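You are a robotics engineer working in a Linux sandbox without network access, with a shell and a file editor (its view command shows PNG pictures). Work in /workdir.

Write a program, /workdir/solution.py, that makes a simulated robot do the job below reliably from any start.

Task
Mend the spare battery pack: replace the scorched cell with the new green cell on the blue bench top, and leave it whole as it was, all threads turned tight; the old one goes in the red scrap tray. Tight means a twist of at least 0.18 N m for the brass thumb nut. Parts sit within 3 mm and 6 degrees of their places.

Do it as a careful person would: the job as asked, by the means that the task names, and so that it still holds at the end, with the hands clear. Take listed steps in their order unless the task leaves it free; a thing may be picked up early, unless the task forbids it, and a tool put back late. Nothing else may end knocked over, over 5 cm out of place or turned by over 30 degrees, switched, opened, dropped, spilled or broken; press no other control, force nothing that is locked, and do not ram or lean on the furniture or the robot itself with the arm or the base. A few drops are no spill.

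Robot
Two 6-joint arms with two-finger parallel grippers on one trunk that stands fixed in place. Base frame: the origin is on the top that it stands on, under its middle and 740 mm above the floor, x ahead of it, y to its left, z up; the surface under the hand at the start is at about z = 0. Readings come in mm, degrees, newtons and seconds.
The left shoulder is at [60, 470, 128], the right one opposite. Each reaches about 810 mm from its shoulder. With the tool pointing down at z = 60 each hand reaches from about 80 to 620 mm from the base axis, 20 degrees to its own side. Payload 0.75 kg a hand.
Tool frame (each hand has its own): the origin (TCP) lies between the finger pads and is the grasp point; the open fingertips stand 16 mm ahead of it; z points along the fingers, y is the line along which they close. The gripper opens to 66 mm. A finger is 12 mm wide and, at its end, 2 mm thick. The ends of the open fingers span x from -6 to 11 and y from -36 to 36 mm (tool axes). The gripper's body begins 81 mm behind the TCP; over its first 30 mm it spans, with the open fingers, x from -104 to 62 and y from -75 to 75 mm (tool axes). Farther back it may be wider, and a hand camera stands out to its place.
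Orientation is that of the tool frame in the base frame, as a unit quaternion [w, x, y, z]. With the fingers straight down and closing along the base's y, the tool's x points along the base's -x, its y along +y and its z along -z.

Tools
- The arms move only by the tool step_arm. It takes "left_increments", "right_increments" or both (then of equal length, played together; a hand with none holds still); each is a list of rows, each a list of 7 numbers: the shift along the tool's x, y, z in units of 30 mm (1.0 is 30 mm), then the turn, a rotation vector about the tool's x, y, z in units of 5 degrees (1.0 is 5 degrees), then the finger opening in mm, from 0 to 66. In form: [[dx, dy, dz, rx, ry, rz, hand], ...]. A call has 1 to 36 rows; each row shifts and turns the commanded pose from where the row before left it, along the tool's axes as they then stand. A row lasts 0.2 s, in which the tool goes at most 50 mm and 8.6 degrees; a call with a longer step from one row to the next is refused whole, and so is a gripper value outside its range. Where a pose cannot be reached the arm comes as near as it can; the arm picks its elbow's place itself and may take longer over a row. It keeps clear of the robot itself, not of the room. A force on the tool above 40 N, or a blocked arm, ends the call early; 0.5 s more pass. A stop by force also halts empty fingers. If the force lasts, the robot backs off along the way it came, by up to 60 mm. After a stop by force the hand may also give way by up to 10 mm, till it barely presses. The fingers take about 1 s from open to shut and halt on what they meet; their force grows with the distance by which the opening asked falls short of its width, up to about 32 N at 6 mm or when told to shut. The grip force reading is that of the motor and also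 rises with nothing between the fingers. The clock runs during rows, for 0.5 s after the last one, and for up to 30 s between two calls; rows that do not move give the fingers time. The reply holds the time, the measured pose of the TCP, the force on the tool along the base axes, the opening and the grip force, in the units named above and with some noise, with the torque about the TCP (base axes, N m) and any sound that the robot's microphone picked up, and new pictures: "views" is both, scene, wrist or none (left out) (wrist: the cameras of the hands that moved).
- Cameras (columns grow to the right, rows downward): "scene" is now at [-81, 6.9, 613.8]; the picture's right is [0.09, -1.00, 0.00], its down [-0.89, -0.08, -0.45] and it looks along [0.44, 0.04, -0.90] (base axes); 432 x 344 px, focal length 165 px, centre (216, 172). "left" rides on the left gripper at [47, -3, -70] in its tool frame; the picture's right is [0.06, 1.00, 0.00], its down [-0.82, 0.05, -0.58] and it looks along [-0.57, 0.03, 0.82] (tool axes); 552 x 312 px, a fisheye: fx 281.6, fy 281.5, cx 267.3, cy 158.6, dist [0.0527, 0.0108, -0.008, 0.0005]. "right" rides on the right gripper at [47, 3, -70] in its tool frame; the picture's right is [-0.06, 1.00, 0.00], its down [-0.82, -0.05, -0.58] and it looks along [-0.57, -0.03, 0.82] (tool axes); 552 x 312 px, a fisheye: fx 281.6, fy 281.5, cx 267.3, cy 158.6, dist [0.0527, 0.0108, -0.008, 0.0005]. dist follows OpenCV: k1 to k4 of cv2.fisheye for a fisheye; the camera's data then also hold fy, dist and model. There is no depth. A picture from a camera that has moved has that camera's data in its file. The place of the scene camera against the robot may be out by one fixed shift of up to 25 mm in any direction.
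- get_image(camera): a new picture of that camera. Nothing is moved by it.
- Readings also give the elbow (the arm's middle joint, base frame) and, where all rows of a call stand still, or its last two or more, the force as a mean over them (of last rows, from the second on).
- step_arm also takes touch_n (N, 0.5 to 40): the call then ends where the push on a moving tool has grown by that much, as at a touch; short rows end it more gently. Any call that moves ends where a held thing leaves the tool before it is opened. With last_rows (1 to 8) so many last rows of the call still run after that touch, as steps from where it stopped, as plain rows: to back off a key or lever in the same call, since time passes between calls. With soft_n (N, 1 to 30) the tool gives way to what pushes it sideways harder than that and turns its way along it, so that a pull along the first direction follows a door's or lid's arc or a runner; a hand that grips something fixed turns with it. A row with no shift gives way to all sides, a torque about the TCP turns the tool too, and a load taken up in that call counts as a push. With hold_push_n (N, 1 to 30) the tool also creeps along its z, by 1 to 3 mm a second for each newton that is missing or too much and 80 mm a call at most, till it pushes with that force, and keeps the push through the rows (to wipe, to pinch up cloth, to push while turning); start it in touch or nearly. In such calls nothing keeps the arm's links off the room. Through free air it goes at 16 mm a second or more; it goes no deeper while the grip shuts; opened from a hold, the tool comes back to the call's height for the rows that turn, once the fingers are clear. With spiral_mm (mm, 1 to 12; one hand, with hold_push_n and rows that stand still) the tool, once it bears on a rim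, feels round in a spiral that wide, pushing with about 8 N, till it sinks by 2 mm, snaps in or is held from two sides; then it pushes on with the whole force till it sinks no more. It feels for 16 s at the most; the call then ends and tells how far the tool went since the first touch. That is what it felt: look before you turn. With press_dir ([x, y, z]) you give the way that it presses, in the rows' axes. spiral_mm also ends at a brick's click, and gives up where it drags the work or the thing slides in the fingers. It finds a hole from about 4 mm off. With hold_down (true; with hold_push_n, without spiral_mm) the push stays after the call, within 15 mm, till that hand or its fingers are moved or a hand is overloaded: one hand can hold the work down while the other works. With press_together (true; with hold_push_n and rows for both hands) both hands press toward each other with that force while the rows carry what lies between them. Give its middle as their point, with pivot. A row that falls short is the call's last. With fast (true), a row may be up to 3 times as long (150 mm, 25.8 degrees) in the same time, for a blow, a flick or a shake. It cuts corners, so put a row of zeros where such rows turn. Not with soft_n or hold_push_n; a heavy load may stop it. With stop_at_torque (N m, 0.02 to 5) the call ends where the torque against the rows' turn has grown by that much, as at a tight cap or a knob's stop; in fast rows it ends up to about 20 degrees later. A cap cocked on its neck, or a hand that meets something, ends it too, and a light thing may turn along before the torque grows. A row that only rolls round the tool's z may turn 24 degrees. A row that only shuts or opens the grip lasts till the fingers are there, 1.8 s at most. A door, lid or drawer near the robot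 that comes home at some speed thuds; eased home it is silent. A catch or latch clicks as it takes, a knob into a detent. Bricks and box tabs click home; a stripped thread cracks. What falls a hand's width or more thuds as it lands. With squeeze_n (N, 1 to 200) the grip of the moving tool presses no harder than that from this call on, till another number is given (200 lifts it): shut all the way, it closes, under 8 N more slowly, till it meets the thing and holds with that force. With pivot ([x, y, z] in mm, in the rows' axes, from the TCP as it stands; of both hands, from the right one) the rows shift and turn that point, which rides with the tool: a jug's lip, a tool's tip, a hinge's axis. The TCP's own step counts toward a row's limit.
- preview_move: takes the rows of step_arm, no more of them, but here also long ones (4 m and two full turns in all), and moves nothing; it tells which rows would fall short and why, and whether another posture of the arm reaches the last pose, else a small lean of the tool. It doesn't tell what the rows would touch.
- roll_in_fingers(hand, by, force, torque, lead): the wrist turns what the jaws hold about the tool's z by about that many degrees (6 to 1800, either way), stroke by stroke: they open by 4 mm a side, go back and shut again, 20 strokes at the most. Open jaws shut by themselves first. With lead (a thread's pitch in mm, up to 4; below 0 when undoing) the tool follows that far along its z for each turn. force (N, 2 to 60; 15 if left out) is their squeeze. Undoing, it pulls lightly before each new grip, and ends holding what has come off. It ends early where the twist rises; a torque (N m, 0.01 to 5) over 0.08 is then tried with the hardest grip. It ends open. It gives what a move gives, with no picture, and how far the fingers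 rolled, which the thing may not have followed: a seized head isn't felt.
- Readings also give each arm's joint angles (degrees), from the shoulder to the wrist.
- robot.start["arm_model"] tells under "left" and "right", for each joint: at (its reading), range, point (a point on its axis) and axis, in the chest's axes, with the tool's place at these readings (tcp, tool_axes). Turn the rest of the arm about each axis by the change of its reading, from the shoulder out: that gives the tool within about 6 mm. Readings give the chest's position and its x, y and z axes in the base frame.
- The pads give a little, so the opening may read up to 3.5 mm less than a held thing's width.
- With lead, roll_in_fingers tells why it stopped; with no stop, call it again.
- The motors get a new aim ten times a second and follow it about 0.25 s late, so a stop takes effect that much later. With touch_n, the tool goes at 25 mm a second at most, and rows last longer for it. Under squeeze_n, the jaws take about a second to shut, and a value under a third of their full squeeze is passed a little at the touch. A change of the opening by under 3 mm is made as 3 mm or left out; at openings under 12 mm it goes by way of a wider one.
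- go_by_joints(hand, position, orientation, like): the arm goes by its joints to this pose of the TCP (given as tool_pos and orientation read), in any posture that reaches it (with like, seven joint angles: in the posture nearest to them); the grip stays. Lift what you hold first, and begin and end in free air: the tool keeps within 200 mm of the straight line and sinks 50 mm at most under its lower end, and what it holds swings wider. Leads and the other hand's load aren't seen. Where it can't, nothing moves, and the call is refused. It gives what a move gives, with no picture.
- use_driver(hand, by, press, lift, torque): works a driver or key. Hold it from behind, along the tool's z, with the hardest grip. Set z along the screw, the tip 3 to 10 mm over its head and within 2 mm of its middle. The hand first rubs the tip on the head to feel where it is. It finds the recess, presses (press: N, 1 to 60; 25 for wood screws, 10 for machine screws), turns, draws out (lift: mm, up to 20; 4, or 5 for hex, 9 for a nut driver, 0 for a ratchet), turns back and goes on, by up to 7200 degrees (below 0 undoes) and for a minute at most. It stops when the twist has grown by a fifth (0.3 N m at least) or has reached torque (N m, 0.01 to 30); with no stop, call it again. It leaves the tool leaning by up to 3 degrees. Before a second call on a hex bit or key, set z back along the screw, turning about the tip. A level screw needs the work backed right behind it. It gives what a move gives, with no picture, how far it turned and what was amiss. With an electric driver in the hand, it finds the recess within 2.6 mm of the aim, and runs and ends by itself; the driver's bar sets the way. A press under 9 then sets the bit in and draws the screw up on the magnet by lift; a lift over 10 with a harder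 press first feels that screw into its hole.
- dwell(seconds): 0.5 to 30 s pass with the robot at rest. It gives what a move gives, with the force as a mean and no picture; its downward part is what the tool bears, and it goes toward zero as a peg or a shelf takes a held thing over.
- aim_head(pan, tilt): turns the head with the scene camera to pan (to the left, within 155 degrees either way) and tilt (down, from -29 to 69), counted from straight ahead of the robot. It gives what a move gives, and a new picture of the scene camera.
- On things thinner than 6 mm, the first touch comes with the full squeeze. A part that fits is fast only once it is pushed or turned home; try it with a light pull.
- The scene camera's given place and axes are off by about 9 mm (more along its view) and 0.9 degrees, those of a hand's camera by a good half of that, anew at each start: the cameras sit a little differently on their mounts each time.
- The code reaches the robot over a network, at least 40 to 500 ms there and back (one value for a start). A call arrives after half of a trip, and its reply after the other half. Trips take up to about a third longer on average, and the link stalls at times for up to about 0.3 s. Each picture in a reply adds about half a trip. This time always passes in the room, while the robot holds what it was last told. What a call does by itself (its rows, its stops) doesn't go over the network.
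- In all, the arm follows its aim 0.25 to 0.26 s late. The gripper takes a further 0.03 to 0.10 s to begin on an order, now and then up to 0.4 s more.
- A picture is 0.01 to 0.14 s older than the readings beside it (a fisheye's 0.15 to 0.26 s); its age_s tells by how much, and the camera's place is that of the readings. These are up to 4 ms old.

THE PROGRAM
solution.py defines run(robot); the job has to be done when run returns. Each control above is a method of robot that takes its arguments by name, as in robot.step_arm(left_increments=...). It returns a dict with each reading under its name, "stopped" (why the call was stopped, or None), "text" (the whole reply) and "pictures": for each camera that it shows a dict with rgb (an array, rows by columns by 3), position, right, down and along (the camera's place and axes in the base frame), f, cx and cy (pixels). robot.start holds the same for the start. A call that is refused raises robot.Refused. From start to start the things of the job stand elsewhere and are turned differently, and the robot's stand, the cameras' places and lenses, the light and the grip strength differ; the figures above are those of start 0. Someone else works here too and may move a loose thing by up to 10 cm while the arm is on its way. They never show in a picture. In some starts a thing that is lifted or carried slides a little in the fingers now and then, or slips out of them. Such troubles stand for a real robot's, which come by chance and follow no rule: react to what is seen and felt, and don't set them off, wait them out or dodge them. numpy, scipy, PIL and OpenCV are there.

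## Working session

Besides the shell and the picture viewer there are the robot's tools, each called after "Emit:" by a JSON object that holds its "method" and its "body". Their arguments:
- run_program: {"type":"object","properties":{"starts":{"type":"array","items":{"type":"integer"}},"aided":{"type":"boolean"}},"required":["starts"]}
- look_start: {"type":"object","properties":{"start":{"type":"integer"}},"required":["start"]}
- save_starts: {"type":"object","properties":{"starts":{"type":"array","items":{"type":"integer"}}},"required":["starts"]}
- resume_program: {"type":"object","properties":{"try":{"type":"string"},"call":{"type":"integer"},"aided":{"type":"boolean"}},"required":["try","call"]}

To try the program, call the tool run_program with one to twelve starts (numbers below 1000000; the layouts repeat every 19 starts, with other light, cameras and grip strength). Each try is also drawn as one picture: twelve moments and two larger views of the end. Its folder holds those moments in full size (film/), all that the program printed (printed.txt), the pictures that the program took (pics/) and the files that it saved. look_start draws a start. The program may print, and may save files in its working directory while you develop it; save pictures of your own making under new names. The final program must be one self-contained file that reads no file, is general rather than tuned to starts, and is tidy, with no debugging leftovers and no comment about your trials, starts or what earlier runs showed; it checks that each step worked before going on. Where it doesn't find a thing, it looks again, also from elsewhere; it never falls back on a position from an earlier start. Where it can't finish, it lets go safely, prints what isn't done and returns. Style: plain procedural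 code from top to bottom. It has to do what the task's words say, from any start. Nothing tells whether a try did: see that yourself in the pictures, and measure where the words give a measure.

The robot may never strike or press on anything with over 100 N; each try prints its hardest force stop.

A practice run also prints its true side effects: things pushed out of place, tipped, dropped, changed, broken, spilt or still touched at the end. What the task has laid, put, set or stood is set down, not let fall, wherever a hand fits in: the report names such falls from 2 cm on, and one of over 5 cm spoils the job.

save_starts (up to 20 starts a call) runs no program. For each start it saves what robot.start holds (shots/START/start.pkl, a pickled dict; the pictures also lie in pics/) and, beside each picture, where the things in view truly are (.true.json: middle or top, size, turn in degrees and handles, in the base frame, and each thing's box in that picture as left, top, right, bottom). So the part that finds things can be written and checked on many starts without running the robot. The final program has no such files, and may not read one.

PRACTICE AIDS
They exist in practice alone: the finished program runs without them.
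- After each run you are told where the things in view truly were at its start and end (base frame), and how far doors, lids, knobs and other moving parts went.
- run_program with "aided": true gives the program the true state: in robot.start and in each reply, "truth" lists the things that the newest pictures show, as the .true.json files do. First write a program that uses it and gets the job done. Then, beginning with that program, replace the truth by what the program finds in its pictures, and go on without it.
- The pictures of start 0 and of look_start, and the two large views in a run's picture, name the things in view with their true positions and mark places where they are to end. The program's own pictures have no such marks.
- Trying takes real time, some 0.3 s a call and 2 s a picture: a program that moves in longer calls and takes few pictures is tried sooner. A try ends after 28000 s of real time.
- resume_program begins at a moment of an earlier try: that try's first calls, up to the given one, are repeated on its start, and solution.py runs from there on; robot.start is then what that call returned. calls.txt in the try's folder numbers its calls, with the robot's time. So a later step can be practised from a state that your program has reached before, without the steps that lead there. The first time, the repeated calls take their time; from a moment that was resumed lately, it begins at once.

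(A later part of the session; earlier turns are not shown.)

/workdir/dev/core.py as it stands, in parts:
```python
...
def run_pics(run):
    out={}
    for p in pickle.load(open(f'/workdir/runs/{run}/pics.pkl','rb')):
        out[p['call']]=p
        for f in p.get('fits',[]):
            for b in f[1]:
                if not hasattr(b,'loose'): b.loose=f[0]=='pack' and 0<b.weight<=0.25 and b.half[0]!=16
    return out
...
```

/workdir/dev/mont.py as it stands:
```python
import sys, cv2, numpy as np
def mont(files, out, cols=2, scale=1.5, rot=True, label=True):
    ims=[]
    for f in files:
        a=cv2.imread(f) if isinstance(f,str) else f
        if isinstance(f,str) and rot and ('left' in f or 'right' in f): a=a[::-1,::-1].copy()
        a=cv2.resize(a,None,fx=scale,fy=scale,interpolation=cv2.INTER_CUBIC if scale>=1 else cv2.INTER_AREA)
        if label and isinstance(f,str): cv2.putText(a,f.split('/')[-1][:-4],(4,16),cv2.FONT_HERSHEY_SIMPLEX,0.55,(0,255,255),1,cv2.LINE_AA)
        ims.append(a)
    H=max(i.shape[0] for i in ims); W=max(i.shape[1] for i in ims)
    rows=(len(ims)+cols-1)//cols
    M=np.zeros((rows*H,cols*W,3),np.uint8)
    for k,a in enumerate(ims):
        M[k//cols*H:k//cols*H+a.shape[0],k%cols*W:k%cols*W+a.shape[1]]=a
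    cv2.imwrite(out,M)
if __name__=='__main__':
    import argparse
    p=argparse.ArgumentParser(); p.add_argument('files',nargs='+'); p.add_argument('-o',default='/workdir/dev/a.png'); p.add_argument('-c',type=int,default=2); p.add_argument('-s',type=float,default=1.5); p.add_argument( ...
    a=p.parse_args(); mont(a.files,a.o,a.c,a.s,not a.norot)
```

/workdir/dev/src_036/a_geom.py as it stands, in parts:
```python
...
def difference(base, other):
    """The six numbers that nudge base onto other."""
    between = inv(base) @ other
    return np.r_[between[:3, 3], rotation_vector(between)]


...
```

```bash
cd /workdir && cat src/e_vision.py src/f_find.py; cat dev/devlog.py; cat dev/core.py
```

```text
# ------------------------------------------------------------------ pictures

BENCH_TINT = np.log(125) + np.array([-0.22, 0, 0.13])


def first_balance(rgb):
    """What makes up for a dark camera, as an addend to the logarithms of red, green and blue."""
    return np.full(3, max(0.0, np.log(160 / (np.percentile(rgb[..., 1], 90) + 6))))


def tints(logs):
    """How much redder and bluer than green each pixel is, and how much lighter than the bench top."""
    red, green, blue = logs.transpose(2, 0, 1)
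    return red - green, blue - green, green - BENCH_TINT[1]


def balanced(arm, rgb):
    """The picture's logarithm, with exposure and colour cast judged from the blue bench top."""
    rgb = cv2.GaussianBlur(np.asarray(rgb, np.float32), (0, 0), max(0.7, 0.7 * float(arm.balance[1])))
    logs = np.log((rgb + 3) * np.exp(arm.balance) + 3)
    warm, cool, light = tints(logs)
    bench = (cool - warm > 0.2) & (abs(warm + 0.22) < 0.22) & (cool < 0.4) & (light > -0.7)
    if bench.mean() > 0.04:
        correction = BENCH_TINT - np.median(logs[bench], 0)
        logs, arm.balance = logs + correction, arm.balance + correction * bench.mean()
    return logs.astype(np.float32)


def colour_maps(logs):
    """For each colour a map that is 1 where the picture has it."""
    warm, cool, light = tints(logs)
    plain = (abs(warm) < 0.2) & (abs(cool) < 0.22) & (cool - warm < 0.23)
    red = (warm > 0.45) & (cool > -0.1 - 0.35 * warm)
    return {"blue": (cool - warm > 0.23) & (cool > 0.02) & (warm > -0.5) & (light > -0.9),
            "yellow": (cool < np.where(light > 0.35, -0.25, -0.68)) & (warm > -0.15) & (warm < 0.6),
            "green": (warm < -0.25) & (cool < -0.12),
            "red": red,
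            "brown": (warm > -0.08) & (light < -0.4) & ~red,
            "grey": plain & (light > -1.1) & (light < 0.25),
            "dark": (abs(warm) < 0.3) & (abs(cool) < 0.3) & (light < -0.55)}


def finger_lines(width, side):
    """A finger's outline as its camera sees it: root, two corners of the tip, knuckle, housing."""
    corners = np.array([(-40.0, 2.0, -108.0), (-0.3, 0.0, 15.3), (8.7, 0.0, 16.0), (22.0, 17.7, -38.9),
                        (22.0, 150.0, -38.9)])
    return (corners + (0, width / 2, 0)) * (1, side, 1)


def finger_edges(width):
    points, directions = [], []
    for side in (-1, 1):
        root, far, near, knuckle, _ = finger_lines(width, side)
        for start, end, length in ((far, root, 35), (far, near, 8), (near, knuckle, 45)):
            direction = (end - start) / norm(end - start)
            steps = np.arange(1.0, length, length / 14)
            points.append(start + steps[:, None] * direction)
            directions.append(np.tile(direction, (len(steps), 1)))
    points = np.vstack(points)
    return points, np.vstack(directions), np.ones(len(points)), np.zeros(len(points), bool)


def mask_fingers(arm, picture):
    """Mark the part of the picture that the fingers leave clear."""
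    covered = np.zeros(picture.rgb.shape[:2], np.uint8)
    for side in (-1, 1):
        corners = finger_lines(picture.width, side)
        line = np.vstack([np.linspace(a, b, 20) for a, b in zip(corners, corners[1:])])
        pixels = project(picture, placed(inv(mount_of(arm)), line))
        beyond = [(side * 2000, pixels[-1, 1]), (side * 2000, 2000), (pixels[0, 0], 2000)]
        cv2.fillPoly(covered, [np.vstack([pixels, beyond]).astype(np.int32)], 1)
    picture.clear = 1 - cv2.dilate(covered, np.ones((7, 7), np.uint8)).astype(np.float32)
    picture.clear[[0, 1, -2, -1]] = picture.clear[:, [0, 1, -2, -1]] = 0


def new_picture(arm, lens):
    logs = balanced(arm, lens["rgb"])
    picture = Record(lens=lens, rgb=np.exp(logs) - 6, colours=colour_maps(logs), joints=arm.joints, width=arm.width)
    mask_fingers(arm, picture)
    return picture


def calibrate_mount(arm, pictures):
    """Find the camera's place on the hand from the dark fingers, which stand alike in all pictures."""
    blend = Record(lens=pictures[0].lens, rgb=np.max([p.rgb for p in pictures], 0),
                   clear=np.ones_like(pictures[0].clear))
    edges = points, directions, *_ = finger_edges(pictures[0].width)
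    brightness = cv2.GaussianBlur(np.minimum(blend.rgb[..., 2], 110), (0, 0), 2)
    inside = placed(inv(arm.mount), points)
    inward = np.cross(inside, directions @ arm.mount[:3, :3])
    inward *= (np.sign((inward @ arm.mount[:3, :3].T)[:, 1] * points[:, 1]) / norm(inward, axis=1))[:, None]
    shifts = np.mgrid[-15:15.1:1.5, -15:15.1:1.5, -21:21.1:3].reshape(3, -1).T
    sides = [sample(brightness, project(blend, inside + step * inward - shifts[:, None])) for step in (-1, 1)]
    start = np.r_[shifts[abs(sides[0] - sides[1]).sum(1).argmax()], 0, 0, 0]
    fit = fit_edges(blend, lambda eye: edges, lambda state: inv(nudged(arm.mount, state)),
                    np.zeros(6), np.diag(MOUNT_DOUBT) ** 2, start)
    if fit.share > 0.5:
        arm.errors[6:], arm.doubt[6:12, 6:12] = fit.state, fit.covariance + np.diag([0.09] * 3 + [0] * 3)
        for picture in pictures:
            mask_fingers(arm, picture)
    return fit.share > 0.5

# ------------------------------------------------------------------ finding things

def new_thing(name, shape, turns, seat=None, level=None):
    """turns: through how many degrees about the upright the thing has to be sought.

    seat is its pose in the pack when it is put on; spot is its pose there now, or None while it is off.
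    level is the height at which it rests flat, if that is known; watcher is the arm that saw it last;
    tried lists the tool's poses in which it has been reached for in vain.
    """
    return Record(name=name, shape=shape, turns=turns, pose=None, seat=seat, spot=seat, level=level, watcher=None,
                  doubt=np.array([8, 8, 1.5, 0.6, 0.6, 4]), tried=[])


def corners_of(shape, place):
    return np.vstack([placed(place, np.c_[plan, np.full(len(plan), z)])
                      for b in shape for plan in [outline(b, 8)[0]] for z in (b.bottom, b.top)])


def rests_of(thing):
    """The poses in which a thing comes to rest on a level surface."""
    if "cell" in thing.name:
        return [raised(LYING, 16), np.eye(4)]
    tumbled = [pose(turn=(angle, 0, 0)) for angle in TUMBLES.get(thing.name, ())]
    return [np.eye(4)] + [raised(turn, -corners_of(thing.shape, turn)[:, 2].min()) for turn in tumbled]


def levelled(place, level):
    """The nearest pose at a height that stands upright or lies flat, unless it clearly leans."""
    axis, steep = place[:3, 2], abs(place[2, 2])
    wanted = axis * (steep < UPRIGHT, steep < UPRIGHT, steep > 0.3)
    return pose((*place[:2, 3], level), rotation(np.degrees(np.cross(axis, wanted / norm(wanted)))) @ place[:3, :3])


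def colour_probes(shape):
    """Points that should and should not show a colour: (colour, points, weight) for each group."""
    groups = []
    for b in shape:
        if b.colour is None:
            continue
        plan, normals = outline(b, b.half.sum() / 7)
        inside = np.vstack([plan - 3 * normals, (plan[::2] - b.middle) * (0.8, 0.4) + b.middle])
        inset = min(3, (b.top - b.bottom) / 4)
        for z in (b.bottom + inset, b.top - inset):
            for ring, weight in ((inside, 1.0), (plan + 5 * normals, -0.5)):
                groups.append((b.colour, np.c_[ring, np.full(len(ring), z)], weight / len(ring)))
    return groups


def telling(shape, colour, points, weight, eye):
    """Which probes tell something from this eye: inner ones not hidden, outer ones off the outline."""
    shown = np.ones(len(points), bool)
    for b in shape:
        if b.top > b.bottom and (b.colour == colour) == (weight < 0):
            shown &= ~hidden_by(b, points if weight > 0 else 3 * points - 2 * eye, eye)
    return points[shown]


def colour_votes(picture, colour, pixels):
    """1 where the colour shows, -1 where it does not and 0 where nothing can be seen."""
    return sample((2 * picture.colours[colour].astype(np.float32) - 1) * picture.clear, pixels)


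def colour_match(picture, shape, relative):
    """How well the colours agree with a shape at a pose in the camera's axes, from -1 to 1."""
    agreed, seen = 0.0, 1e-6
    for colour, points, weight in colour_probes(shape):
        points = telling(shape, colour, points, weight, inv(relative)[:3, 3])
        if len(points):
            pixels = project(picture, placed(relative, points))
            agreed += weight * colour_votes(picture, colour, pixels).sum()
            seen += abs(weight) * sample(picture.clear, pixels).sum()
    return agreed / seen


def search(picture, camera, thing, around, span, count=3):
    """The likeliest poses of a thing by its colours, shifted by up to span and turned from a pose."""
    cell = 2.0 if span < 130 else 4.0
    reach, size = int(140 / cell), 2 * int(span / cell) + 1
    steps = (np.arange(size + 2 * reach) - reach - size // 2) * cell
    yaws = np.arange(0, max(thing.turns, 1), 4.0) - thing.turns // 8 * 4
    scores, total, layers = np.zeros((len(yaws), size, size), np.float32), 1e-6, {}
    origin, attitude = flat(*around[:3, 3]), pose(turn=around[:3, :3])
    for colour, points, weight in colour_probes(thing.shape):
        if weight > 0:
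            points = telling(thing.shape, colour, points, weight, 1e5 * around[2, :3])
        points = placed(attitude, points)
        total += abs(weight) * len(points)
        turned = np.rint([placed(flat(0, 0, 0, yaw), points)[:, :2] / cell for yaw in yaws]).astype(int) + reach
        for k, height in enumerate(np.rint(points[:, 2] / 3) * 3):
            if (colour, height) not in layers:
                plane = np.stack(np.broadcast_arrays(steps[:, None], steps, height), -1)
                layers[colour, height] = colour_votes(
                    picture, colour, project(picture, placed(inv(camera) @ origin, plane)))
            layer = layers[colour, height] * np.float32(weight)
            for score, (i, j) in zip(scores, turned[:, k]):
                score += layer[i:i + size, j:j + size]
    steps = steps[reach:reach + size]
    best = scores.max(0) / total - 0.1 * np.hypot(steps[:, None], steps) / span
    poses = []
    while len(poses) < count and best.max() > 0.05:
        i, j = np.unravel_index(best.argmax(), best.shape)
        poses.append(origin @ flat(steps[i], steps[j], 0, yaws[scores[:, i, j].argmax()]) @ attitude)
        best[np.hypot(steps[:, None] - steps[i], steps - steps[j]) < 14] = -1
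    return poses


def rated(picture, shape, fit, relative):
    fit.relative, fit.colour = relative, colour_match(picture, shape, relative)
    enough = fit.support > np.clip(shape[0].half[0], 18, 30)
    fit.good = enough and fit.share > 0.5 and fit.colour > 0.4 or fit.share > 0.66 and fit.support > 40
    fit.merit = fit.support * (0.7 + max(fit.colour, 0))
    return fit


def fit_thing(arm, picture, thing, place, tracked=False, wrist=(0, 0)):
    """Fit a thing's pose, and with it the arm's errors, to a picture."""
    doubt = arm.doubt.copy()
    if not tracked:
        place = place if thing.level is None else levelled(place, thing.level)
        upright = np.kron(np.eye(2), place[:3, :3])
        doubt[12:], doubt[:, 12:] = 0, 0
        doubt[12:, 12:] = upright.T @ np.diag(thing.doubt ** 2) @ upright
    moved = norm((picture.joints - arm.last_view)[:5])
    doubt += np.diag(np.r_[np.full(6, 0.0004 + 0.00001 * moved ** 2), np.zeros(6), 0.04, 0.04, 0, 0, 0, 0.01])

    def seen_from(state):
        return inv(camera_of(arm, picture, state)) @ nudged(place, state[12:])

    prior = np.r_[arm.errors, np.zeros(6)]
    start = prior + np.r_[0, 0, 0, wrist, np.zeros(13)]
    fit = fit_edges(picture, lambda eye: visible_edges(thing.shape, eye), seen_from, prior, doubt, start,
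                    NEAR_REACHES if tracked else WIDE_REACHES)
    fit.pose, fit.tracked = nudged(place, fit.state[12:]), tracked
    return rated(picture, thing.shape, fit, seen_from(fit.state))


def locate(arm, picture, thing, span=110, around=None):
    """Update a thing's pose from a picture, if it shows there. Views of the pack also calibrate the arm."""
    is_pack, around = thing.name == "pack", thing.pose if around is None else around
    starts = search(picture, camera_of(arm, picture), thing, around, span) if span else []
    fits = [fit_thing(arm, picture, thing, place) for place in starts]
    if fits and thing.turns == 180:
        first = max(fits, key=lambda f: f.merit)
        long = thing.shape[0].half[0] > 80
        variant = flat(slide_to_edges(picture, thing.shape, first.relative), 0) if long else flat(0, 0, 0, 90)
        fits.append(fit_thing(arm, picture, thing, first.pose @ variant))
    if thing.pose is not None:
        fits.append(fit_thing(arm, picture, thing, thing.pose, is_pack and thing.watcher is arm))
        fits[-1].merit *= 1.4 if fits[-1].tracked else 1.15
    if is_pack and thing.pose is not None and arm.sightings < 3 and all(f.share < 0.75 for f in fits):
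        fits += [fit_thing(arm, picture, thing, thing.pose, wrist=wrist)
                 for wrist in np.mgrid[-7.5:7.6:1.5, -7.5:7.6:1.5].reshape(2, -1).T]
    fit = max((f for f in fits if f.good), key=lambda f: f.merit, default=None)
    log_fits(arm, picture, thing, fits, fit)  #DEV
    if fit and is_pack:
        arm.errors, arm.doubt, arm.last_view = fit.state[:12], fit.covariance, picture.joints
        arm.sightings += 1
    if fit:
        thing.pose, thing.watcher = camera_of(arm, picture) @ fit.relative, arm
    return fit


def locate_load(arm, picture):
    """Update how the held thing sits in the fingers: as before, slid down, or swung between the pads."""
    shape, camera = arm.load.shape, inv(mount_of(arm))
    down = np.r_[-tool_now(arm)[2, :3] * (1, 0, 1), 0, 0, 0]

    def seen_from(state):
        return camera @ pose(state[:3], state[3:]) @ arm.hold

    def attempt(doubt, start=None):
        fit = fit_edges(picture, lambda eye: visible_edges(shape, eye, 1.5), seen_from, np.zeros(6), doubt, start)
        return rated(picture, shape, fit, seen_from(fit.state))

    fits = [attempt(0.7 ** 2 * np.eye(6))]
    fits[0].merit *= 1.15
    if fits[0].share < 0.75 or norm(fits[0].state) > 1.2:
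        swing = 4.0 if arm.load.turns == 180 else 1.2
        loose = np.diag([1.2, 0.7, 1.2, 0.7, swing, 0.7]) ** 2 + 5 ** 2 * np.outer(down, down)
        fits += [attempt(loose, slide * down + (0, 0, 0, 0, pitch, 0))
                 for slide in (0, -4, 4, 8) for pitch in (0, -1.5 * swing, 1.5 * swing)]
    fit = max((f for f in fits if f.good), key=lambda f: f.merit, default=None)
    log_hold(arm, picture, fits, fit)  #DEV
    if fit:
        arm.hold = inv(camera) @ fit.relative
    return fit is not None


def mask_load(arm, picture):
    covered = np.zeros(picture.clear.shape, np.uint8)
    relative = inv(mount_of(arm)) @ arm.hold
    for b in arm.load.shape:
        plan, _ = outline(b, 8)
        for z in np.linspace(b.bottom, b.top, int((b.top - b.bottom) / 6) + 2):
            pixels = project(picture, placed(relative, np.c_[plan, np.full(len(plan), z)]))
            cv2.fillPoly(covered, [np.clip(pixels, -3000, 3000).astype(np.int32)], 1)
    picture.clear = picture.clear * (1 - cv2.dilate(covered, np.ones((9, 9), np.uint8)))
# ---- development only
import pickle, time, traceback, os
np.set_printoptions(suppress=True, precision=2, linewidth=220)
DEV = Record(calls=0, t=0.0, truth=None, pics=[], force=0, trace=[], resume=None)
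OUT = open('log.txt', 'w', buffering=1)
def log_note(*a): print(f'  [{DEV.calls}]', *a, file=OUT)
def log_call(arm, reply):
    DEV.calls += 1; DEV.t = reply['time_s']; DEV.F = reply[arm.name + '_ft_force']
    DEV.trace.append(dict(call=DEV.calls, t=DEV.t, name=arm.name, aim=arm.aim.copy(), joints=arm.joints.copy(), tool=tool_now(arm), F=DEV.F, T=reply[arm.name + '_torque'], width=arm.width, grip=reply[arm.name + '_grasp_force'], stopped=arm.stopped, by=[f.name for f in traceback.extract_stack()][-7:-2]))
    if arm.stopped: log_note('STOP', arm.name, arm.stopped[:110], DEV.F)
    for l in reply['text'].split('\n'):
        if any(k in l for k in ('sound', 'heard', 'short', 'click', 'thud', 'crack')): log_note('TEXT', l[:200])
    if reply.get('pictures'):
        DEV.truth = reply.get('truth')
        DEV.pics.append(dict(call=DEV.calls, name=arm.name, joints=arm.joints, width=arm.width, errors=arm.errors.copy(), hold=arm.hold, load=arm.load and arm.load.name, truth=DEV.truth, mount=arm.mount))
def fits_text(fits): return ' '.join('%.2f/%.2f/%d%s' % (f.share, f.colour, f.support, 't' if getattr(f, 'tracked', 0) else '') for f in sorted(fits, key=lambda f: -f.merit)[:3])
def log_fits(arm, picture, thing, fits, fit):
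    DEV.pics[-1].setdefault('fits', []).append((thing.name, thing.shape, None if fit is None else fit.relative, None if thing.pose is None else inv(camera_of(arm, picture)) @ thing.pose))
    if fit is None: log_note(arm.name[0], 'NO', thing.name, fits_text(fits)); return
    P = fit.pose; d = '' if thing.pose is None else gap(thing.pose, P)
    log_note(arm.name[0], thing.name, P[:3, 3].round(1), round(heading(P), 1), 'd', d, fits_text(fits), *(['e', fit.state[:6]] if thing.name == 'pack' else []))
def log_hold(arm, picture, fits, fit):
    DEV.pics[-1].setdefault('fits', []).append(('hold', arm.load.shape, None if fit is None else fit.relative, inv(mount_of(arm)) @ arm.hold))
    log_note(arm.name[0], 'hold', arm.load.name, 'w', arm.width, 'NO' if fit is None else gap(arm.hold, mount_of(arm) @ fit.relative), fits_text(fits))
def log_settle(arm, goal, points, attempt):
    log_note(arm.name[0], 'settle', attempt, gap(goal, tool_now(arm)), 'F', DEV.F)
def dev_start(robot, job):
    now = robot.start['time_s']
    if now < 1: return job
    import glob
    best = None
    for f in sorted(glob.glob('/workdir/runs/*/job*.pkl')):
        got = pickle.load(open(f, 'rb'))
        if len(got) < 3: continue
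        miss = norm(got[0].left.joints - job.left.joints) + norm(got[0].right.joints - job.right.joints) + abs(got[2] - now) + 10 * norm(got[0].left.mount[:3, 3] - job.left.mount[:3, 3]) * 0
        if best is None or miss < best[0]: best = miss, f, got
    print('resuming', best[:2])
    job, DEV.calls, DEV.t = best[2]; DEV.resume = int(best[1].split('job')[-1][:-4])
    job.left.robot = job.right.robot = robot
    return job


def dev_skip(job, number, name):
    if DEV.resume and number < DEV.resume: return True
    robot = job.left.robot; job.left.robot = job.right.robot = None
    pickle.dump((job, DEV.calls, DEV.t), open(f'job{number}.pkl', 'wb')); job.left.robot = job.right.robot = robot
    print(f'== {number} {name} call {DEV.calls} t {DEV.t} cpu {time.process_time():.0f}', file=OUT); print(f'{number}:{DEV.calls}', end=' ')
    return number >= UNTIL
real_run = run
def run(robot):
    try: real_run(robot)
    except Exception: print(traceback.format_exc()[-700:]); log_note(traceback.format_exc())
    pickle.dump(DEV.pics, open('pics.pkl', 'wb')); pickle.dump(DEV.trace, open('trace.pkl', 'wb')); print('end call', DEV.calls, 't', DEV.t)
import pickle,glob,sys,time
for f in ['_head']+sorted(p.split('/')[-1][:-3] for p in glob.glob('/workdir/src/[a-y]_*.py')): exec(compile(open(f'/workdir/src/{f}.py').read(),f,'exec'))
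np.set_printoptions(suppress=True, precision=2, linewidth=200)
sys.path.insert(0,'/workdir/dev')
from mont import mont
def ovl(pic,pts,rel,s=2,img=None,col=(0,255,0)):
    if img is None: img=cv2.resize(np.ascontiguousarray(pic.lens['rgb'][...,::-1]),None,fx=s,fy=s,interpolation=cv2.INTER_CUBIC)
    X=placed(rel,pts)
    for u in (project(pic,X[X[:,2]>1])+.5)*s-.5: cv2.circle(img,tuple(int(v) for v in np.round(np.clip(u,-1e3,1e4)*16)),10,col,-1,cv2.LINE_AA,4)
    return img
def flipall(ims): return [np.ascontiguousarray(i[::-1,::-1]) for i in ims]
def dataset(run,h,start=None):
    L=pickle.load(open(f'/workdir/runs/{run}/log.pkl','rb')); st=L[0] if start is None else pickle.load(open(f'/workdir/shots/{start}/start.pkl','rb'))
    arm=new_arm(Record(start=st),h); P=[]
    for i,r in enumerate(L[1:]):
        if h in r.get('pictures',{}):
            take_readings(arm,r.get('state',r)); p=new_picture(arm,r['pictures'][h]); p.i=i+1; p.truth=r.get('truth'); P.append(p)
    return arm,P
DEBUG=False
import json,os,builtins
for _n in ('log_note','log_call','log_fits','log_hold','log_settle'): globals()[_n]=lambda *a,**k: None
def run_job(run,step):
    return patch_job(run,pickle.load(open(f"/workdir/runs/{run}/job{step}.pkl","rb"))[0])
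def patch_job(run,job):
    if hasattr(job,'open_air'): job.leeway=cv2.distanceTransform(job.open_air.astype(np.uint8), cv2.DIST_L2, 5) * GRID_STEP
    if hasattr(job,'leeway'): job.open_air=job.leeway>0
    for a in (job.left,job.right):
        if not hasattr(a,"balance") and "first_balance" in globals(): a.balance=first_balance(cv2.imread(f"/workdir/runs/{run}/pics/000_{a.name}.png")[...,::-1])
    for t in [job.pack,job.tray,job.old,job.new,*job.nuts,*job.parts.values()]:
        for k,v in dict(level=None,watcher=None,tried=[]).items():
            if not hasattr(t,k): setattr(t,k,v)
        for b in t.shape:
            if not hasattr(b,"loose"): b.loose=t is job.pack and 0<b.weight<=0.25 and b.half[0]!=16
    return job
def run_job0(run,step):
    return pickle.load(open(f'/workdir/runs/{run}/job{step}.pkl','rb'))[0]
def run_pics(run):
    out={}
    for p in pickle.load(open(f'/workdir/runs/{run}/pics.pkl','rb')):
        out[p['call']]=p
        for f in p.get('fits',[]):
            for b in f[1]:
                if not hasattr(b,'loose'): b.loose=f[0]=='pack' and 0<b.weight<=0.25 and b.half[0]!=16
    return out
def run_picture(run,call,arm=None,P=None):
    P=P or run_pics(run); p=P[call]
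    if arm is None:
        job=run_job(run,sorted(int(f.split('job')[-1][:-4]) for f in glob.glob(f'/workdir/runs/{run}/job*.pkl'))[0]); arm=getattr(job,p['name'])
    fs=sorted((x for x in glob.glob(f'/workdir/runs/{run}/pics/*.json') if 'true' not in x and not x.split('/')[-1].startswith('000')),key=lambda x:int(x.split('/')[-1].split('_')[0]))
    f=fs[len(fs)-len(P)+sorted(P).index(call)][:-5]
    lens=json.load(open(f+'.json')); lens['rgb']=cv2.imread(f+'.png')[...,::-1]
    arm.joints,arm.width,arm.errors,arm.hold=p['joints'],p['width'],p['errors'].copy(),p['hold']
    pic=new_picture(arm,lens); pic.info=p; pic.file=f
    return arm,pic
def show_fits(run,calls,cols=2,s=1.5,plain=False):
    P=run_pics(run); ims=[]
    for c in calls:
        c=min(P,key=lambda k:abs(k-c-0.1)); arm,pic=run_picture(run,c,P=P); img=ovl(pic,np.zeros((0,3)),np.eye(4),s)
        for name,shape,rel,prior in ([] if plain else pic.info.get('fits',[])):
            r=rel if rel is not None else prior
            if r is None: continue
            pts=visible_edges(shape,inv(r)[:3,3],3)[0]; img=ovl(pic,pts,r,s,img,(0,255,0) if rel is not None else (0,0,255))
        img=flipall([img])[0]; cv2.putText(img,f'{run} {c}',(4,16),cv2.FONT_HERSHEY_SIMPLEX,0.5,(0,255,255),1); ims.append(img)
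    mont(ims,'/workdir/dev/a.png',cols,1)
```

View /workdir/dev/a.png

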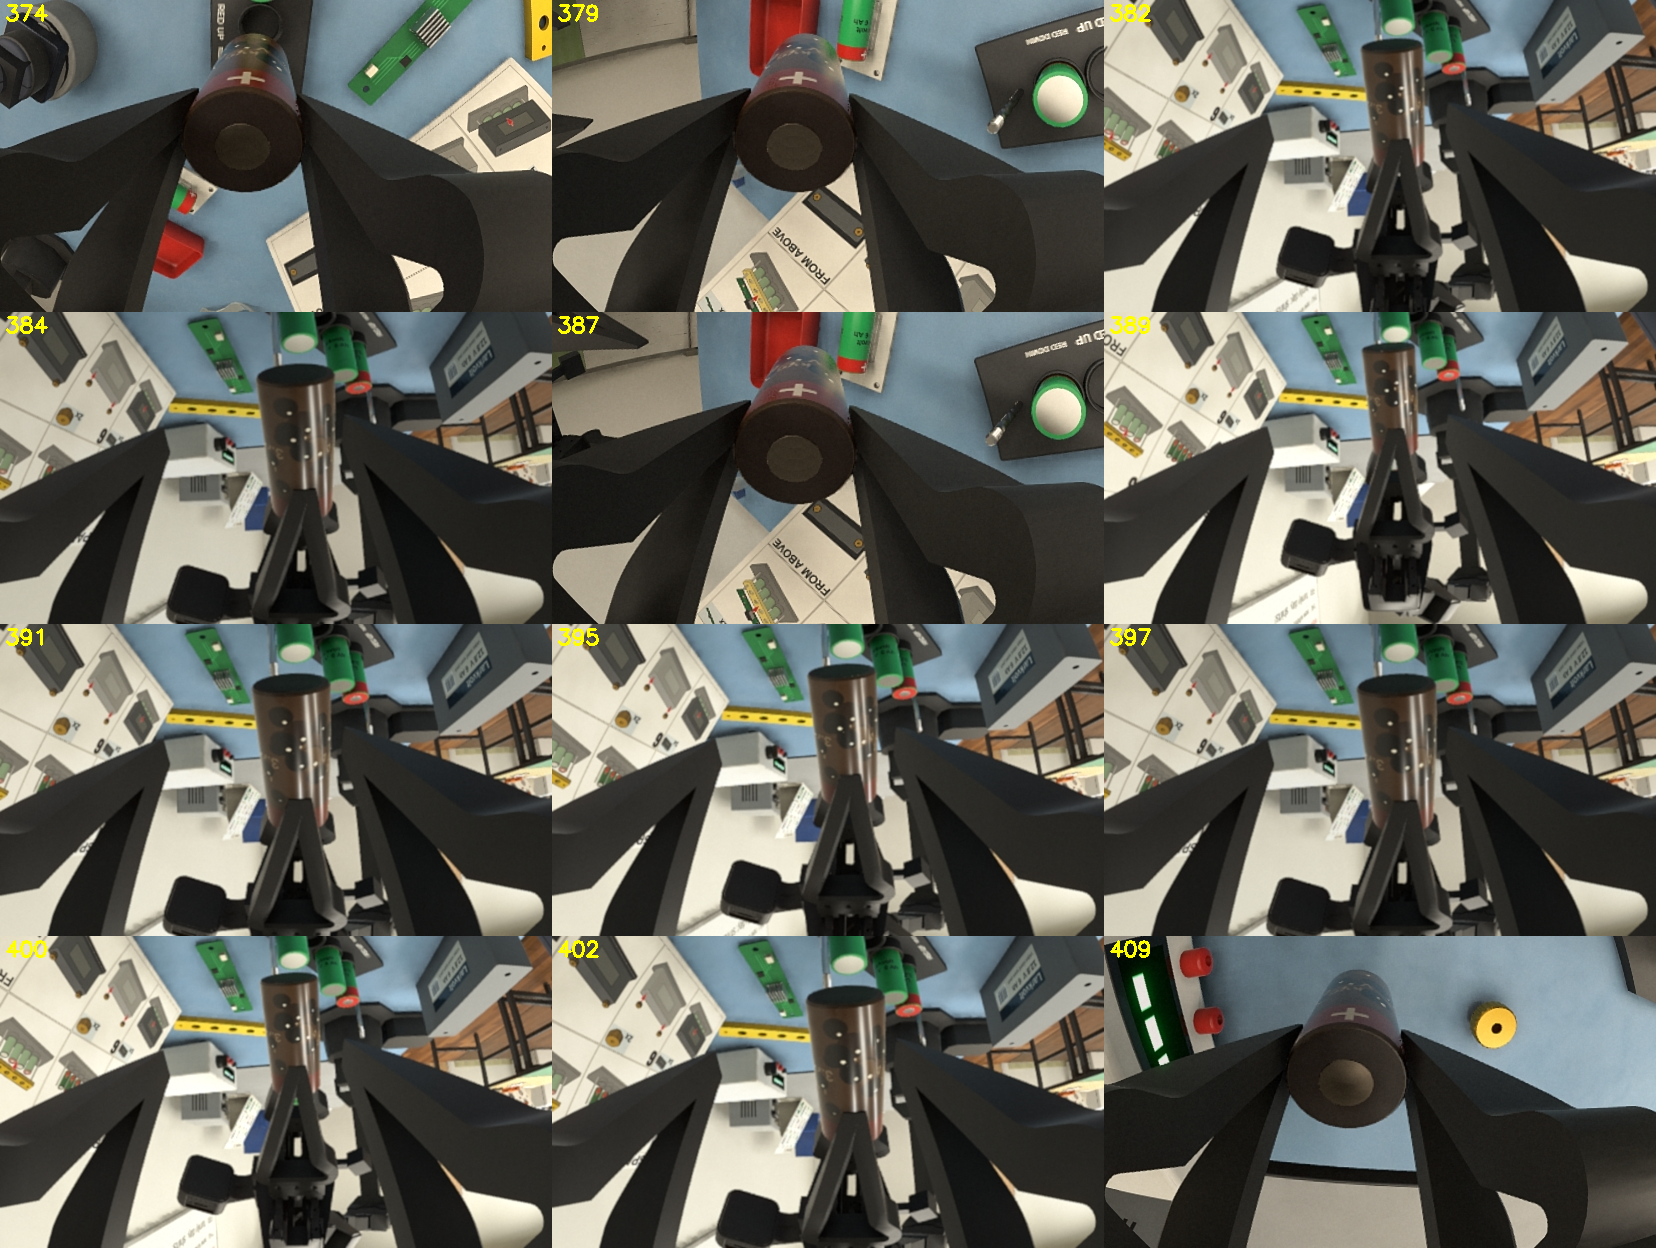

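```bash
cd /workdir && cat src/h_survey.py; cat runs/037_start1015/pics/382_right.json; ls runs | tr '\n' ' ' | cut -c1-6000; cat dev/mos.py
```

```text
# ------------------------------------------------------------------ getting to know the bench

SAFE_HEIGHT = 155.0
GRID_STEP = 5.0
GRID = np.mgrid[-350:650:GRID_STEP, -1000:1000:GRID_STEP].transpose(1, 2, 0)
LOOKOUTS = ((285, 350, 0), (250, 250, -95), (210, 290, 180))
MORE_LOOKOUTS = ((230, 120, -90), (280, 420, 70), (150, 220, -150), (300, 200, -30))


def lookout(arm, x, y, yaw):
    side = np.sign(arm.shoulder[1])
    return tool_pose((x, side * y, 305), side * yaw)


def go_home(arm):
    move_over(arm, lookout(arm, 290, 440, 0))


def move_over(arm, goal):
    """Go to a pose; for more than a short way, pass over everything that stands on the bench."""
    here = tool_now(arm)
    height = SAFE_HEIGHT + max(0 if arm.load is None else here[2, 3] - (here @ arm.hold)[2, 3], 16)
    if norm(gap(here, goal)[:2]) > 25 or norm(gap(here, goal)[3:]) > 20:
        if here[2, 3] < height - 3:
            shift(arm, (0, 0, height - here[2, 3]), 20.0)
        if goal[2, 3] < height - 3:
            travel(arm, raised(goal, height - goal[2, 3]))
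    travel(arm, goal, 15.0 if goal[2, 3] < height else 30.0)


def use(job, arm):
    """Get the other arm out of the way."""
    other = job.right if arm is job.left else job.left
    if radius_of(other, tool_now(other)[:3, 3]) > 260 or tool_now(other)[2, 3] < 280:
        go_home(other)
    return arm


def arm_for(job, place):
    """Get ready the arm that best reaches a pose."""
    left, right = radius_of(job.left, place[:3, 3]), radius_of(job.right, place[:3, 3])
    return use(job, job.left if left < 480 or left < right else job.right)


def viewpoint(arm, target, roll, offset, height):
    """A pose near a point from which the camera sees it just ahead of the fingertips."""
    swing = bearing(arm, target)
    spot = placed(flat(*target[:2], 0, swing), (*offset, 0))[:2] - arm.shoulder[:2]
    spot = arm.shoulder[:2] + spot * np.clip(norm(spot), 260, 440) / norm(spot)
    tool = tool_pose((*spot * max(1, 170 / norm(spot)), height), swing + roll)
    sight = tool[:3, :3] @ rotation((0, -24, 0))[:, 2]
    toward = target - placed(tool, arm.mount[:3, 3])
    axis = np.cross(sight, toward / norm(toward))
    return pose(tool[:3, 3], rotation(np.degrees(axis)) @ tool[:3, :3])


def seek(arm, thing, around=None):
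    """Look for a thing from above its last place, then all over the arm's side; a second view must agree."""
    last = thing.pose
    around = last if around is None else around
    views = [viewpoint(arm, around[:3, 3], roll, (-30, 0), 270) for roll in (0, 70)]
    for view in views + [lookout(arm, *spot) for spot in LOOKOUTS + MORE_LOOKOUTS]:
        if strain_of(arm, view) > 15:
            continue
        move_over(arm, view)
        picture = look_past_load(arm)
        if locate(arm, picture, thing, 120, around) or locate(arm, picture, thing, 420, around):
            move_over(arm, viewpoint(arm, thing.pose[:3, 3], -30, (-30, 20), 240))
            if locate(arm, look_past_load(arm), thing, 40):
                return
            thing.pose = last
    if thing.seat is not None and last is not None:
        arm.lost = thing
    raise Trouble(f"the {thing.name} cannot be found")


def survey(job, arm):
    """Calibrate the arm on its own fingers and on the pack, and map the bench.

    job.free is where its top shows; job.leeway is how far it is to its edge or to something bulky.
    """
    set_opening(arm, 66.0)
    pictures, pack = [], job.pack
    for number, spot in enumerate(LOOKOUTS + MORE_LOOKOUTS, 1):
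        travel(arm, lookout(arm, *spot), 45.0)
        pictures.append(look(arm))
        if number >= len(LOOKOUTS) and calibrate_mount(arm, pictures):
            break
    else:
        raise Trouble(f"the {arm.name} camera does not show its fingers")
    middle = flat(190, 130)
    if pack.pose is None and not any(locate(arm, picture, pack, 320, middle) for picture in pictures):
        seek(arm, pack, middle)
    for roll, offset, height in ((-20, (-70, 0), 285), (-100, (-10, -70), 250), (-35, (-120, -90), 230),
                                 (35, (-120, 90), 275), (100, (0, 60), 245), (40, (-20, 0), 220)):
        view = viewpoint(arm, placed(pack.pose, (0, 0, 90)), roll, offset, height)
        if strain_of(arm, view) < 15:
            travel(arm, view, 45.0)
            pictures.append(look(arm))
            locate(arm, pictures[-1], pack)
    while arm.sightings < 4:
        seek(arm, pack)
    for picture in pictures:
        points = placed(inv(camera_of(arm, picture)), np.dstack([GRID, np.zeros(GRID.shape[:2])]))
        job.free |= (colour_votes(picture, "blue", project(picture, points)) > 0.9) & (norm(points, axis=2) < 700)
    open_air = cv2.morphologyEx(job.free.astype(np.uint8), cv2.MORPH_CLOSE, np.ones((35, 35)), borderValue=0)
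    job.leeway = cv2.distanceTransform(open_air, cv2.DIST_L2, 5) * GRID_STEP


def grid_cells(points):
    cells = np.rint((points[..., :2] - GRID[0, 0]) / GRID_STEP).astype(int)
    return np.clip(cells, 0, np.array(GRID.shape[:2]) - 1)


def map_values(area, points):
    return area[tuple(grid_cells(points).T)]


def footprint(shape, place):
    plan, _ = outline(shape[0], 28)
    corners = np.vstack([np.c_[plan, np.full(len(plan), z)] for z in (shape[0].bottom, shape[0].top)])
    return np.unique(placed(place, corners)[:, :2].round(), axis=0)


def room_map(job, standing):
    """For each cell of the bench map, the distance to its edge or to one of these (thing, pose) pairs."""
    free = np.pad(job.free[1:-1, 1:-1], 1).astype(np.uint8)
    for thing, place in standing:
        corners = grid_cells(footprint(thing.shape, place))
        cv2.fillConvexPoly(free, cv2.convexHull(corners[:, ::-1].astype(np.int32)), 0)
    return cv2.distanceTransform(free, cv2.DIST_L2, 5) * GRID_STEP


def best_spot(job, arm, thing, standing, pull):
    """A score and the best pose on the bench for a thing and the gripper over it, drawn a little one way."""
    hold = arm.hold if thing is arm.load else inv(top_grip(thing.name, 0, 10))
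    rest = min(rests_of(thing), key=lambda rest: (rest @ inv(hold))[2, 2])
    grip, foot = rest @ inv(hold), footprint(thing.shape, rest)
    body = placed(grip, GRIPPER_BODY[::2])[:, :2]
    body *= 0.6 if thing.name == "hood" else 0.9
    tall = [(other, place) for other, place in standing
            if max(b.top for b in other.shape) > grip[2, 3] + 50 and (thing.name, other.name) != ("nut", "hood")]
    room, headroom = room_map(job, standing), room_map(job, tall)
    spots = GRID[::2, ::2][room[::2, ::2] > 35]
    from_trunk = norm(spots - np.clip(spots, (-200, 0), (0, 0)), axis=1)
    spots = spots[(abs(radius_of(arm, spots) - 330) < 125) & (from_trunk > 195)
                  & (spots[:, 1] * np.sign(arm.shoulder[1]) > 90)]
    bearings, awkward = bearing(arm, spots.T), 0.04 * abs(radius_of(arm, spots) - 320)
    best = (-np.inf, -np.inf, None)
    for yaw in range(0, 360, 15) if len(spots) and grip[2, 2] < -0.6 else ():
        turned = flat(0, 0, 0, yaw)
        clear, above, from_edge = (map_values(area, spots[:, None] + points @ turned[:2, :2].T).min(0)
                                   for area, points in ((room, foot), (headroom, body), (job.leeway, foot)))
        roll = abs(wrapped(heading(turned @ grip) + 180 - bearings))
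        score = (np.minimum(clear, 45) + np.minimum(above, 25) - 0.2 * np.maximum(100 - from_edge, 0)
                 - awkward - 0.04 * roll)
        score[(clear < 24) | (above < 8) | (roll > 150)] = -np.inf
        k = (score + spots @ pull).argmax()
        if score[k] + spots[k] @ pull > best[0]:
            best = (score[k] + spots[k] @ pull, score[k], flat(*spots[k], 0, yaw) @ rest)
    return best[1:]


def free_spot(job, arm):
    """A pose on the bench for the held thing that leaves room for the parts still to come off."""
    things = [thing for thing in [*job.parts.values(), *job.nuts] if thing is not arm.load]
    waiting = [part for part in job.parts.values() if part.spot is not None and arm is job.left]
    queue = sorted([arm.load, *waiting], key=lambda thing: -thing.shape[0].half.prod())
    best, best_score, chance = None, -np.inf, np.random.default_rng(0)
    for attempt in range(40):
        standing = [(thing, thing.pose) for thing in [job.pack, *things] if thing.spot is None]
        worst = np.inf
        for thing in queue:
            score, place = best_spot(job, arm, thing, standing, chance.normal(0, 0.1, 2) * (attempt > 0))
            worst = min(worst, score)
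            if worst <= best_score:
                break
            standing.append((thing, place))
        else:
            best, best_score = next(place for thing, place in standing if thing is arm.load), worst
        if best_score > 58:
            break
    if best is None:
        raise Trouble(f"the bench has no room for the {arm.load.name}")
    log_note('spot', arm.load.name, best[:2, 3], heading(best), best_score, attempt)  #DEV
    return best
{"position": [211.4, -126.3, 249.5], "right": [-0.9937, 0.094, 0.0612], "down": [0.0797, 0.2079, 0.9749], "along": [0.079, 0.9736, -0.214], "f": 281.6, "cx": 267.3, "cy": 158.6, "fy": 281.5, "dist": [0.0527, 0.0108, -0.008, 0.0005], "model": "fisheye", "age_s": 0.227}002_start1 003_start7 004_start7 005_start0 005_start16 005_start4 006_start0 007_start0 008_start0 009_start0 010_start0 011_start0 012_start0 013_start0 014_start0 015_start0 016_start0 017_start0 018_start0 019_start0 019_start1 019_start4 020_start0 020_start1 020_start10 020_start11 020_start12 020_start2 020_start3 020_start5 020_start6 020_start7 020_start8 020_start9 021_start0 021_start12 021_start13 021_start14 021_start15 021_start16 021_start17 021_start18 021_start2 021_start3 021_start4 021_start9 022_start19 022_start20 022_start23 022_start25 022_start28 022_start31 022_start32 022_start33 022_start34 022_start35 022_start36 022_start37 026_start21 026_start22 026_start23 026_start24 026_start26 026_start27 026_start28 026_start31 026_start33 026_start34 026_start35 026_start37 027_start114 027_start115 027_start120 027_start123 027_start124 027_start125 027_start126 027_start127 027_start130 027_start131 027_start21 027_start27 028_start116 028_start117 028_start118 028_start119 028_start121 028_start122 028_start128 028_start129 028_start130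 028_start132 028_start142 028_start145 029_start142 030_start142 031_start145 032_start145 033_start1000 033_start1001 033_start1002 033_start1003 033_start1004 033_start1005 033_start1006 033_start1007 033_start1008 033_start1009 033_start1010 033_start1011 034_start1000 034_start1002 034_start1004 034_start1006 034_start1007 034_start1009 034_start1010 034_start1011 034_start117 034_start123 035_start1000 035_start1002 035_start1004 035_start1006 035_start1007 035_start1009 035_start1010 035_start117 036_start1000 036_start1002 036_start1004 036_start1006 036_start1007 036_start1009 036_start1010 036_start117 037_start1012 037_start1013 037_start1014 037_start1015 037_start1016 037_start1017 037_start1018 037_start1019 037_start1020 037_start1021 037_start1022 037_start1023 
import sys,cv2,numpy as np,glob
run=sys.argv[1]; cols=int(sys.argv[2]); ims=[]
for c in sys.argv[3:]:
    f=glob.glob(f'/workdir/runs/{run}/pics/{int(c):03d}_*.png')[0]; im=cv2.imread(f)
    cv2.putText(im,c,(5,20),0,0.7,(0,255,255),2); ims.append(im)
while len(ims)%cols: ims.append(ims[0]*0)
cv2.imwrite('/workdir/dev/a.png',np.vstack([np.hstack(ims[i:i+cols]) for i in range(0,len(ims),cols)]))
```

```bash
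cd /workdir && cat > dev/offer.py <<'EOF'
exec(open('/workdir/dev/core.py').read())
rows=[]
for run in sorted(os.listdir('/workdir/runs')):
    if run[:3] not in ('026','027','028') or not os.path.exists(f'/workdir/runs/{run}/trace.pkl'): continue
    T={t['call']:t for t in pickle.load(open(f'/workdir/runs/{run}/trace.pkl','rb'))}
    P=run_pics(run); seq=[]
    for c,p in sorted(P.items()):
        if 'locate_offered' in T[c]['by'] and p.get('fits'):
            name,shape,rel,prior=p['fits'][-1]
            if rel is None: continue
            seq.append((c,p['name'][0],name,difference(prior,rel)[:3].round(0).astype(int).tolist()))
    print(run,*seq)
EOF
python3 dev/offer.py | sed "s/'//g" | cut -c1-230
```

```text
026_start21
026_start22
026_start23
026_start24
026_start26
026_start27
026_start28
026_start31
026_start33
026_start34
026_start35
026_start37
027_start114 (253, r, old cell, [7, -2, 2]) (255, r, old cell, [-2, 0, 0]) (300, l, new cell, [-4, 2, -3]) (302, l, new cell, [-1, 1, 0])
027_start115 (255, r, old cell, [5, -2, 1]) (257, r, old cell, [-5, 0, 0]) (309, l, new cell, [-1, 2, 0]) (311, l, new cell, [-1, 2, 1])
027_start120 (257, r, old cell, [3, -4, 1]) (259, r, old cell, [-3, 0, -1]) (302, l, new cell, [1, 5, -4]) (304, l, new cell, [-1, 1, 2])
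027_start123 (278, r, old cell, [4, -1, -1]) (280, r, old cell, [-5, 1, 0]) (324, l, new cell, [1, 1, -2]) (326, l, new cell, [0, 0, 1])
027_start124 (258, r, old cell, [5, 3, 1]) (260, r, old cell, [9, -2, 1]) (269, r, old cell, [6, 3, 2]) (271, r, old cell, [-4, 0, -1]) (314, l, new cell, [0, -3, -4]) (316, l, new cell, [1, 0, 3])
027_start125 (255, r, old cell, [7, 0, 3]) (257, r, old cell, [-1, 0, 0]) (320, l, new cell, [-1, 0, -1]) (322, l, new cell, [0, -1, -5])
027_start126 (344, r, old cell, [3, 1, 1]) (346, r, old cell, [-4, 0, -1]) (389, l, new cell, [-1, -1, -1]) (391, l, new cell, [-1, 0, -1])
027_start127 (254, r, old cell, [6, -3, 0]) (256, r, old cell, [-5, 0, 0]) (300, l, new cell, [-1, 4, -1]) (302, l, new cell, [-1, 0, 0])
027_start130 (268, r, old cell, [8, -3, 4]) (270, r, old cell, [-4, 1, 0]) (314, l, new cell, [-5, 1, -9]) (316, l, new cell, [1, 1, 3])
027_start131 (258, r, old cell, [7, -1, 3]) (260, r, old cell, [-4, 1, 0]) (304, l, new cell, [-2, 1, -2]) (306, l, new cell, [0, -1, 2])
027_start21 (285, r, old cell, [9, -1, 2]) (287, r, old cell, [-6, 0, -1]) (333, l, new cell, [-3, 0, -4]) (335, l, new cell, [-1, 0, 3])
027_start27 (256, r, old cell, [7, -4, 1]) (258, r, old cell, [-4, 1, 0]) (310, l, new cell, [-4, 2, -6]) (312, l, new cell, [0, 4, 6])
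028_start116 (255, r, old cell, [9, -1, 9]) (257, r, old cell, [-3, 0, -6]) (309, l, new cell, [-4, 0, -2]) (311, l, new cell, [0, 1, 0])
028_start117 (255, r, old cell, [2, 2, -2]) (257, r, old cell, [-3, 1, 0]) (300, l, new cell, [2, -2, 0]) (302, l, new cell, [0, 0, 1])
028_start118 (257, r, old cell, [3, 1, 1]) (259, r, old cell, [-4, 1, 0]) (303, l, new cell, [0, -1, 0]) (305, l, new cell, [0, 0, 0])
028_start119 (272, r, old cell, [1, 2, -1]) (274, r, old cell, [0, 0, 0]) (320, l, new cell, [6, -2, 3]) (322, l, new cell, [0, 0, 0])
028_start121 (255, r, old cell, [8, -2, 4]) (257, r, old cell, [-4, 1, -1]) (300, l, new cell, [-4, 0, -8]) (302, l, new cell, [2, 2, 5])
028_start122 (259, r, old cell, [6, -4, 1]) (261, r, old cell, [-2, 0, 0]) (305, l, new cell, [-2, 4, -2]) (307, l, new cell, [0, 2, 1])
028_start128 (313, r, old cell, [5, -2, 1]) (315, r, old cell, [-6, 0, 0]) (360, l, new cell, [0, 2, -1]) (362, l, new cell, [-1, 1, 0])
028_start129 (256, r, old cell, [4, 1, 2]) (258, r, old cell, [-6, 0, -5]) (303, l, new cell, [1, -1, 3]) (305, l, new cell, [0, 0, 0])
028_start130 (257, r, old cell, [8, -1, 4]) (259, r, old cell, [-4, 1, 0]) (302, l, new cell, [-5, 0, -8]) (304, l, new cell, [1, 1, 3])
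028_start132 (272, r, old cell, [4, -3, 2]) (274, r, old cell, [-4, 0, 0]) (317, l, new cell, [-1, 3, -4]) (319, l, new cell, [1, 0, 1])
028_start142
028_start145 (366, r, old cell, [4, -2, 2]) (368, r, old cell, [-1, 0, -1]) (411, l, new cell, [0, -2, -12]) (413, l, new cell, [-2, 3, 8])
```

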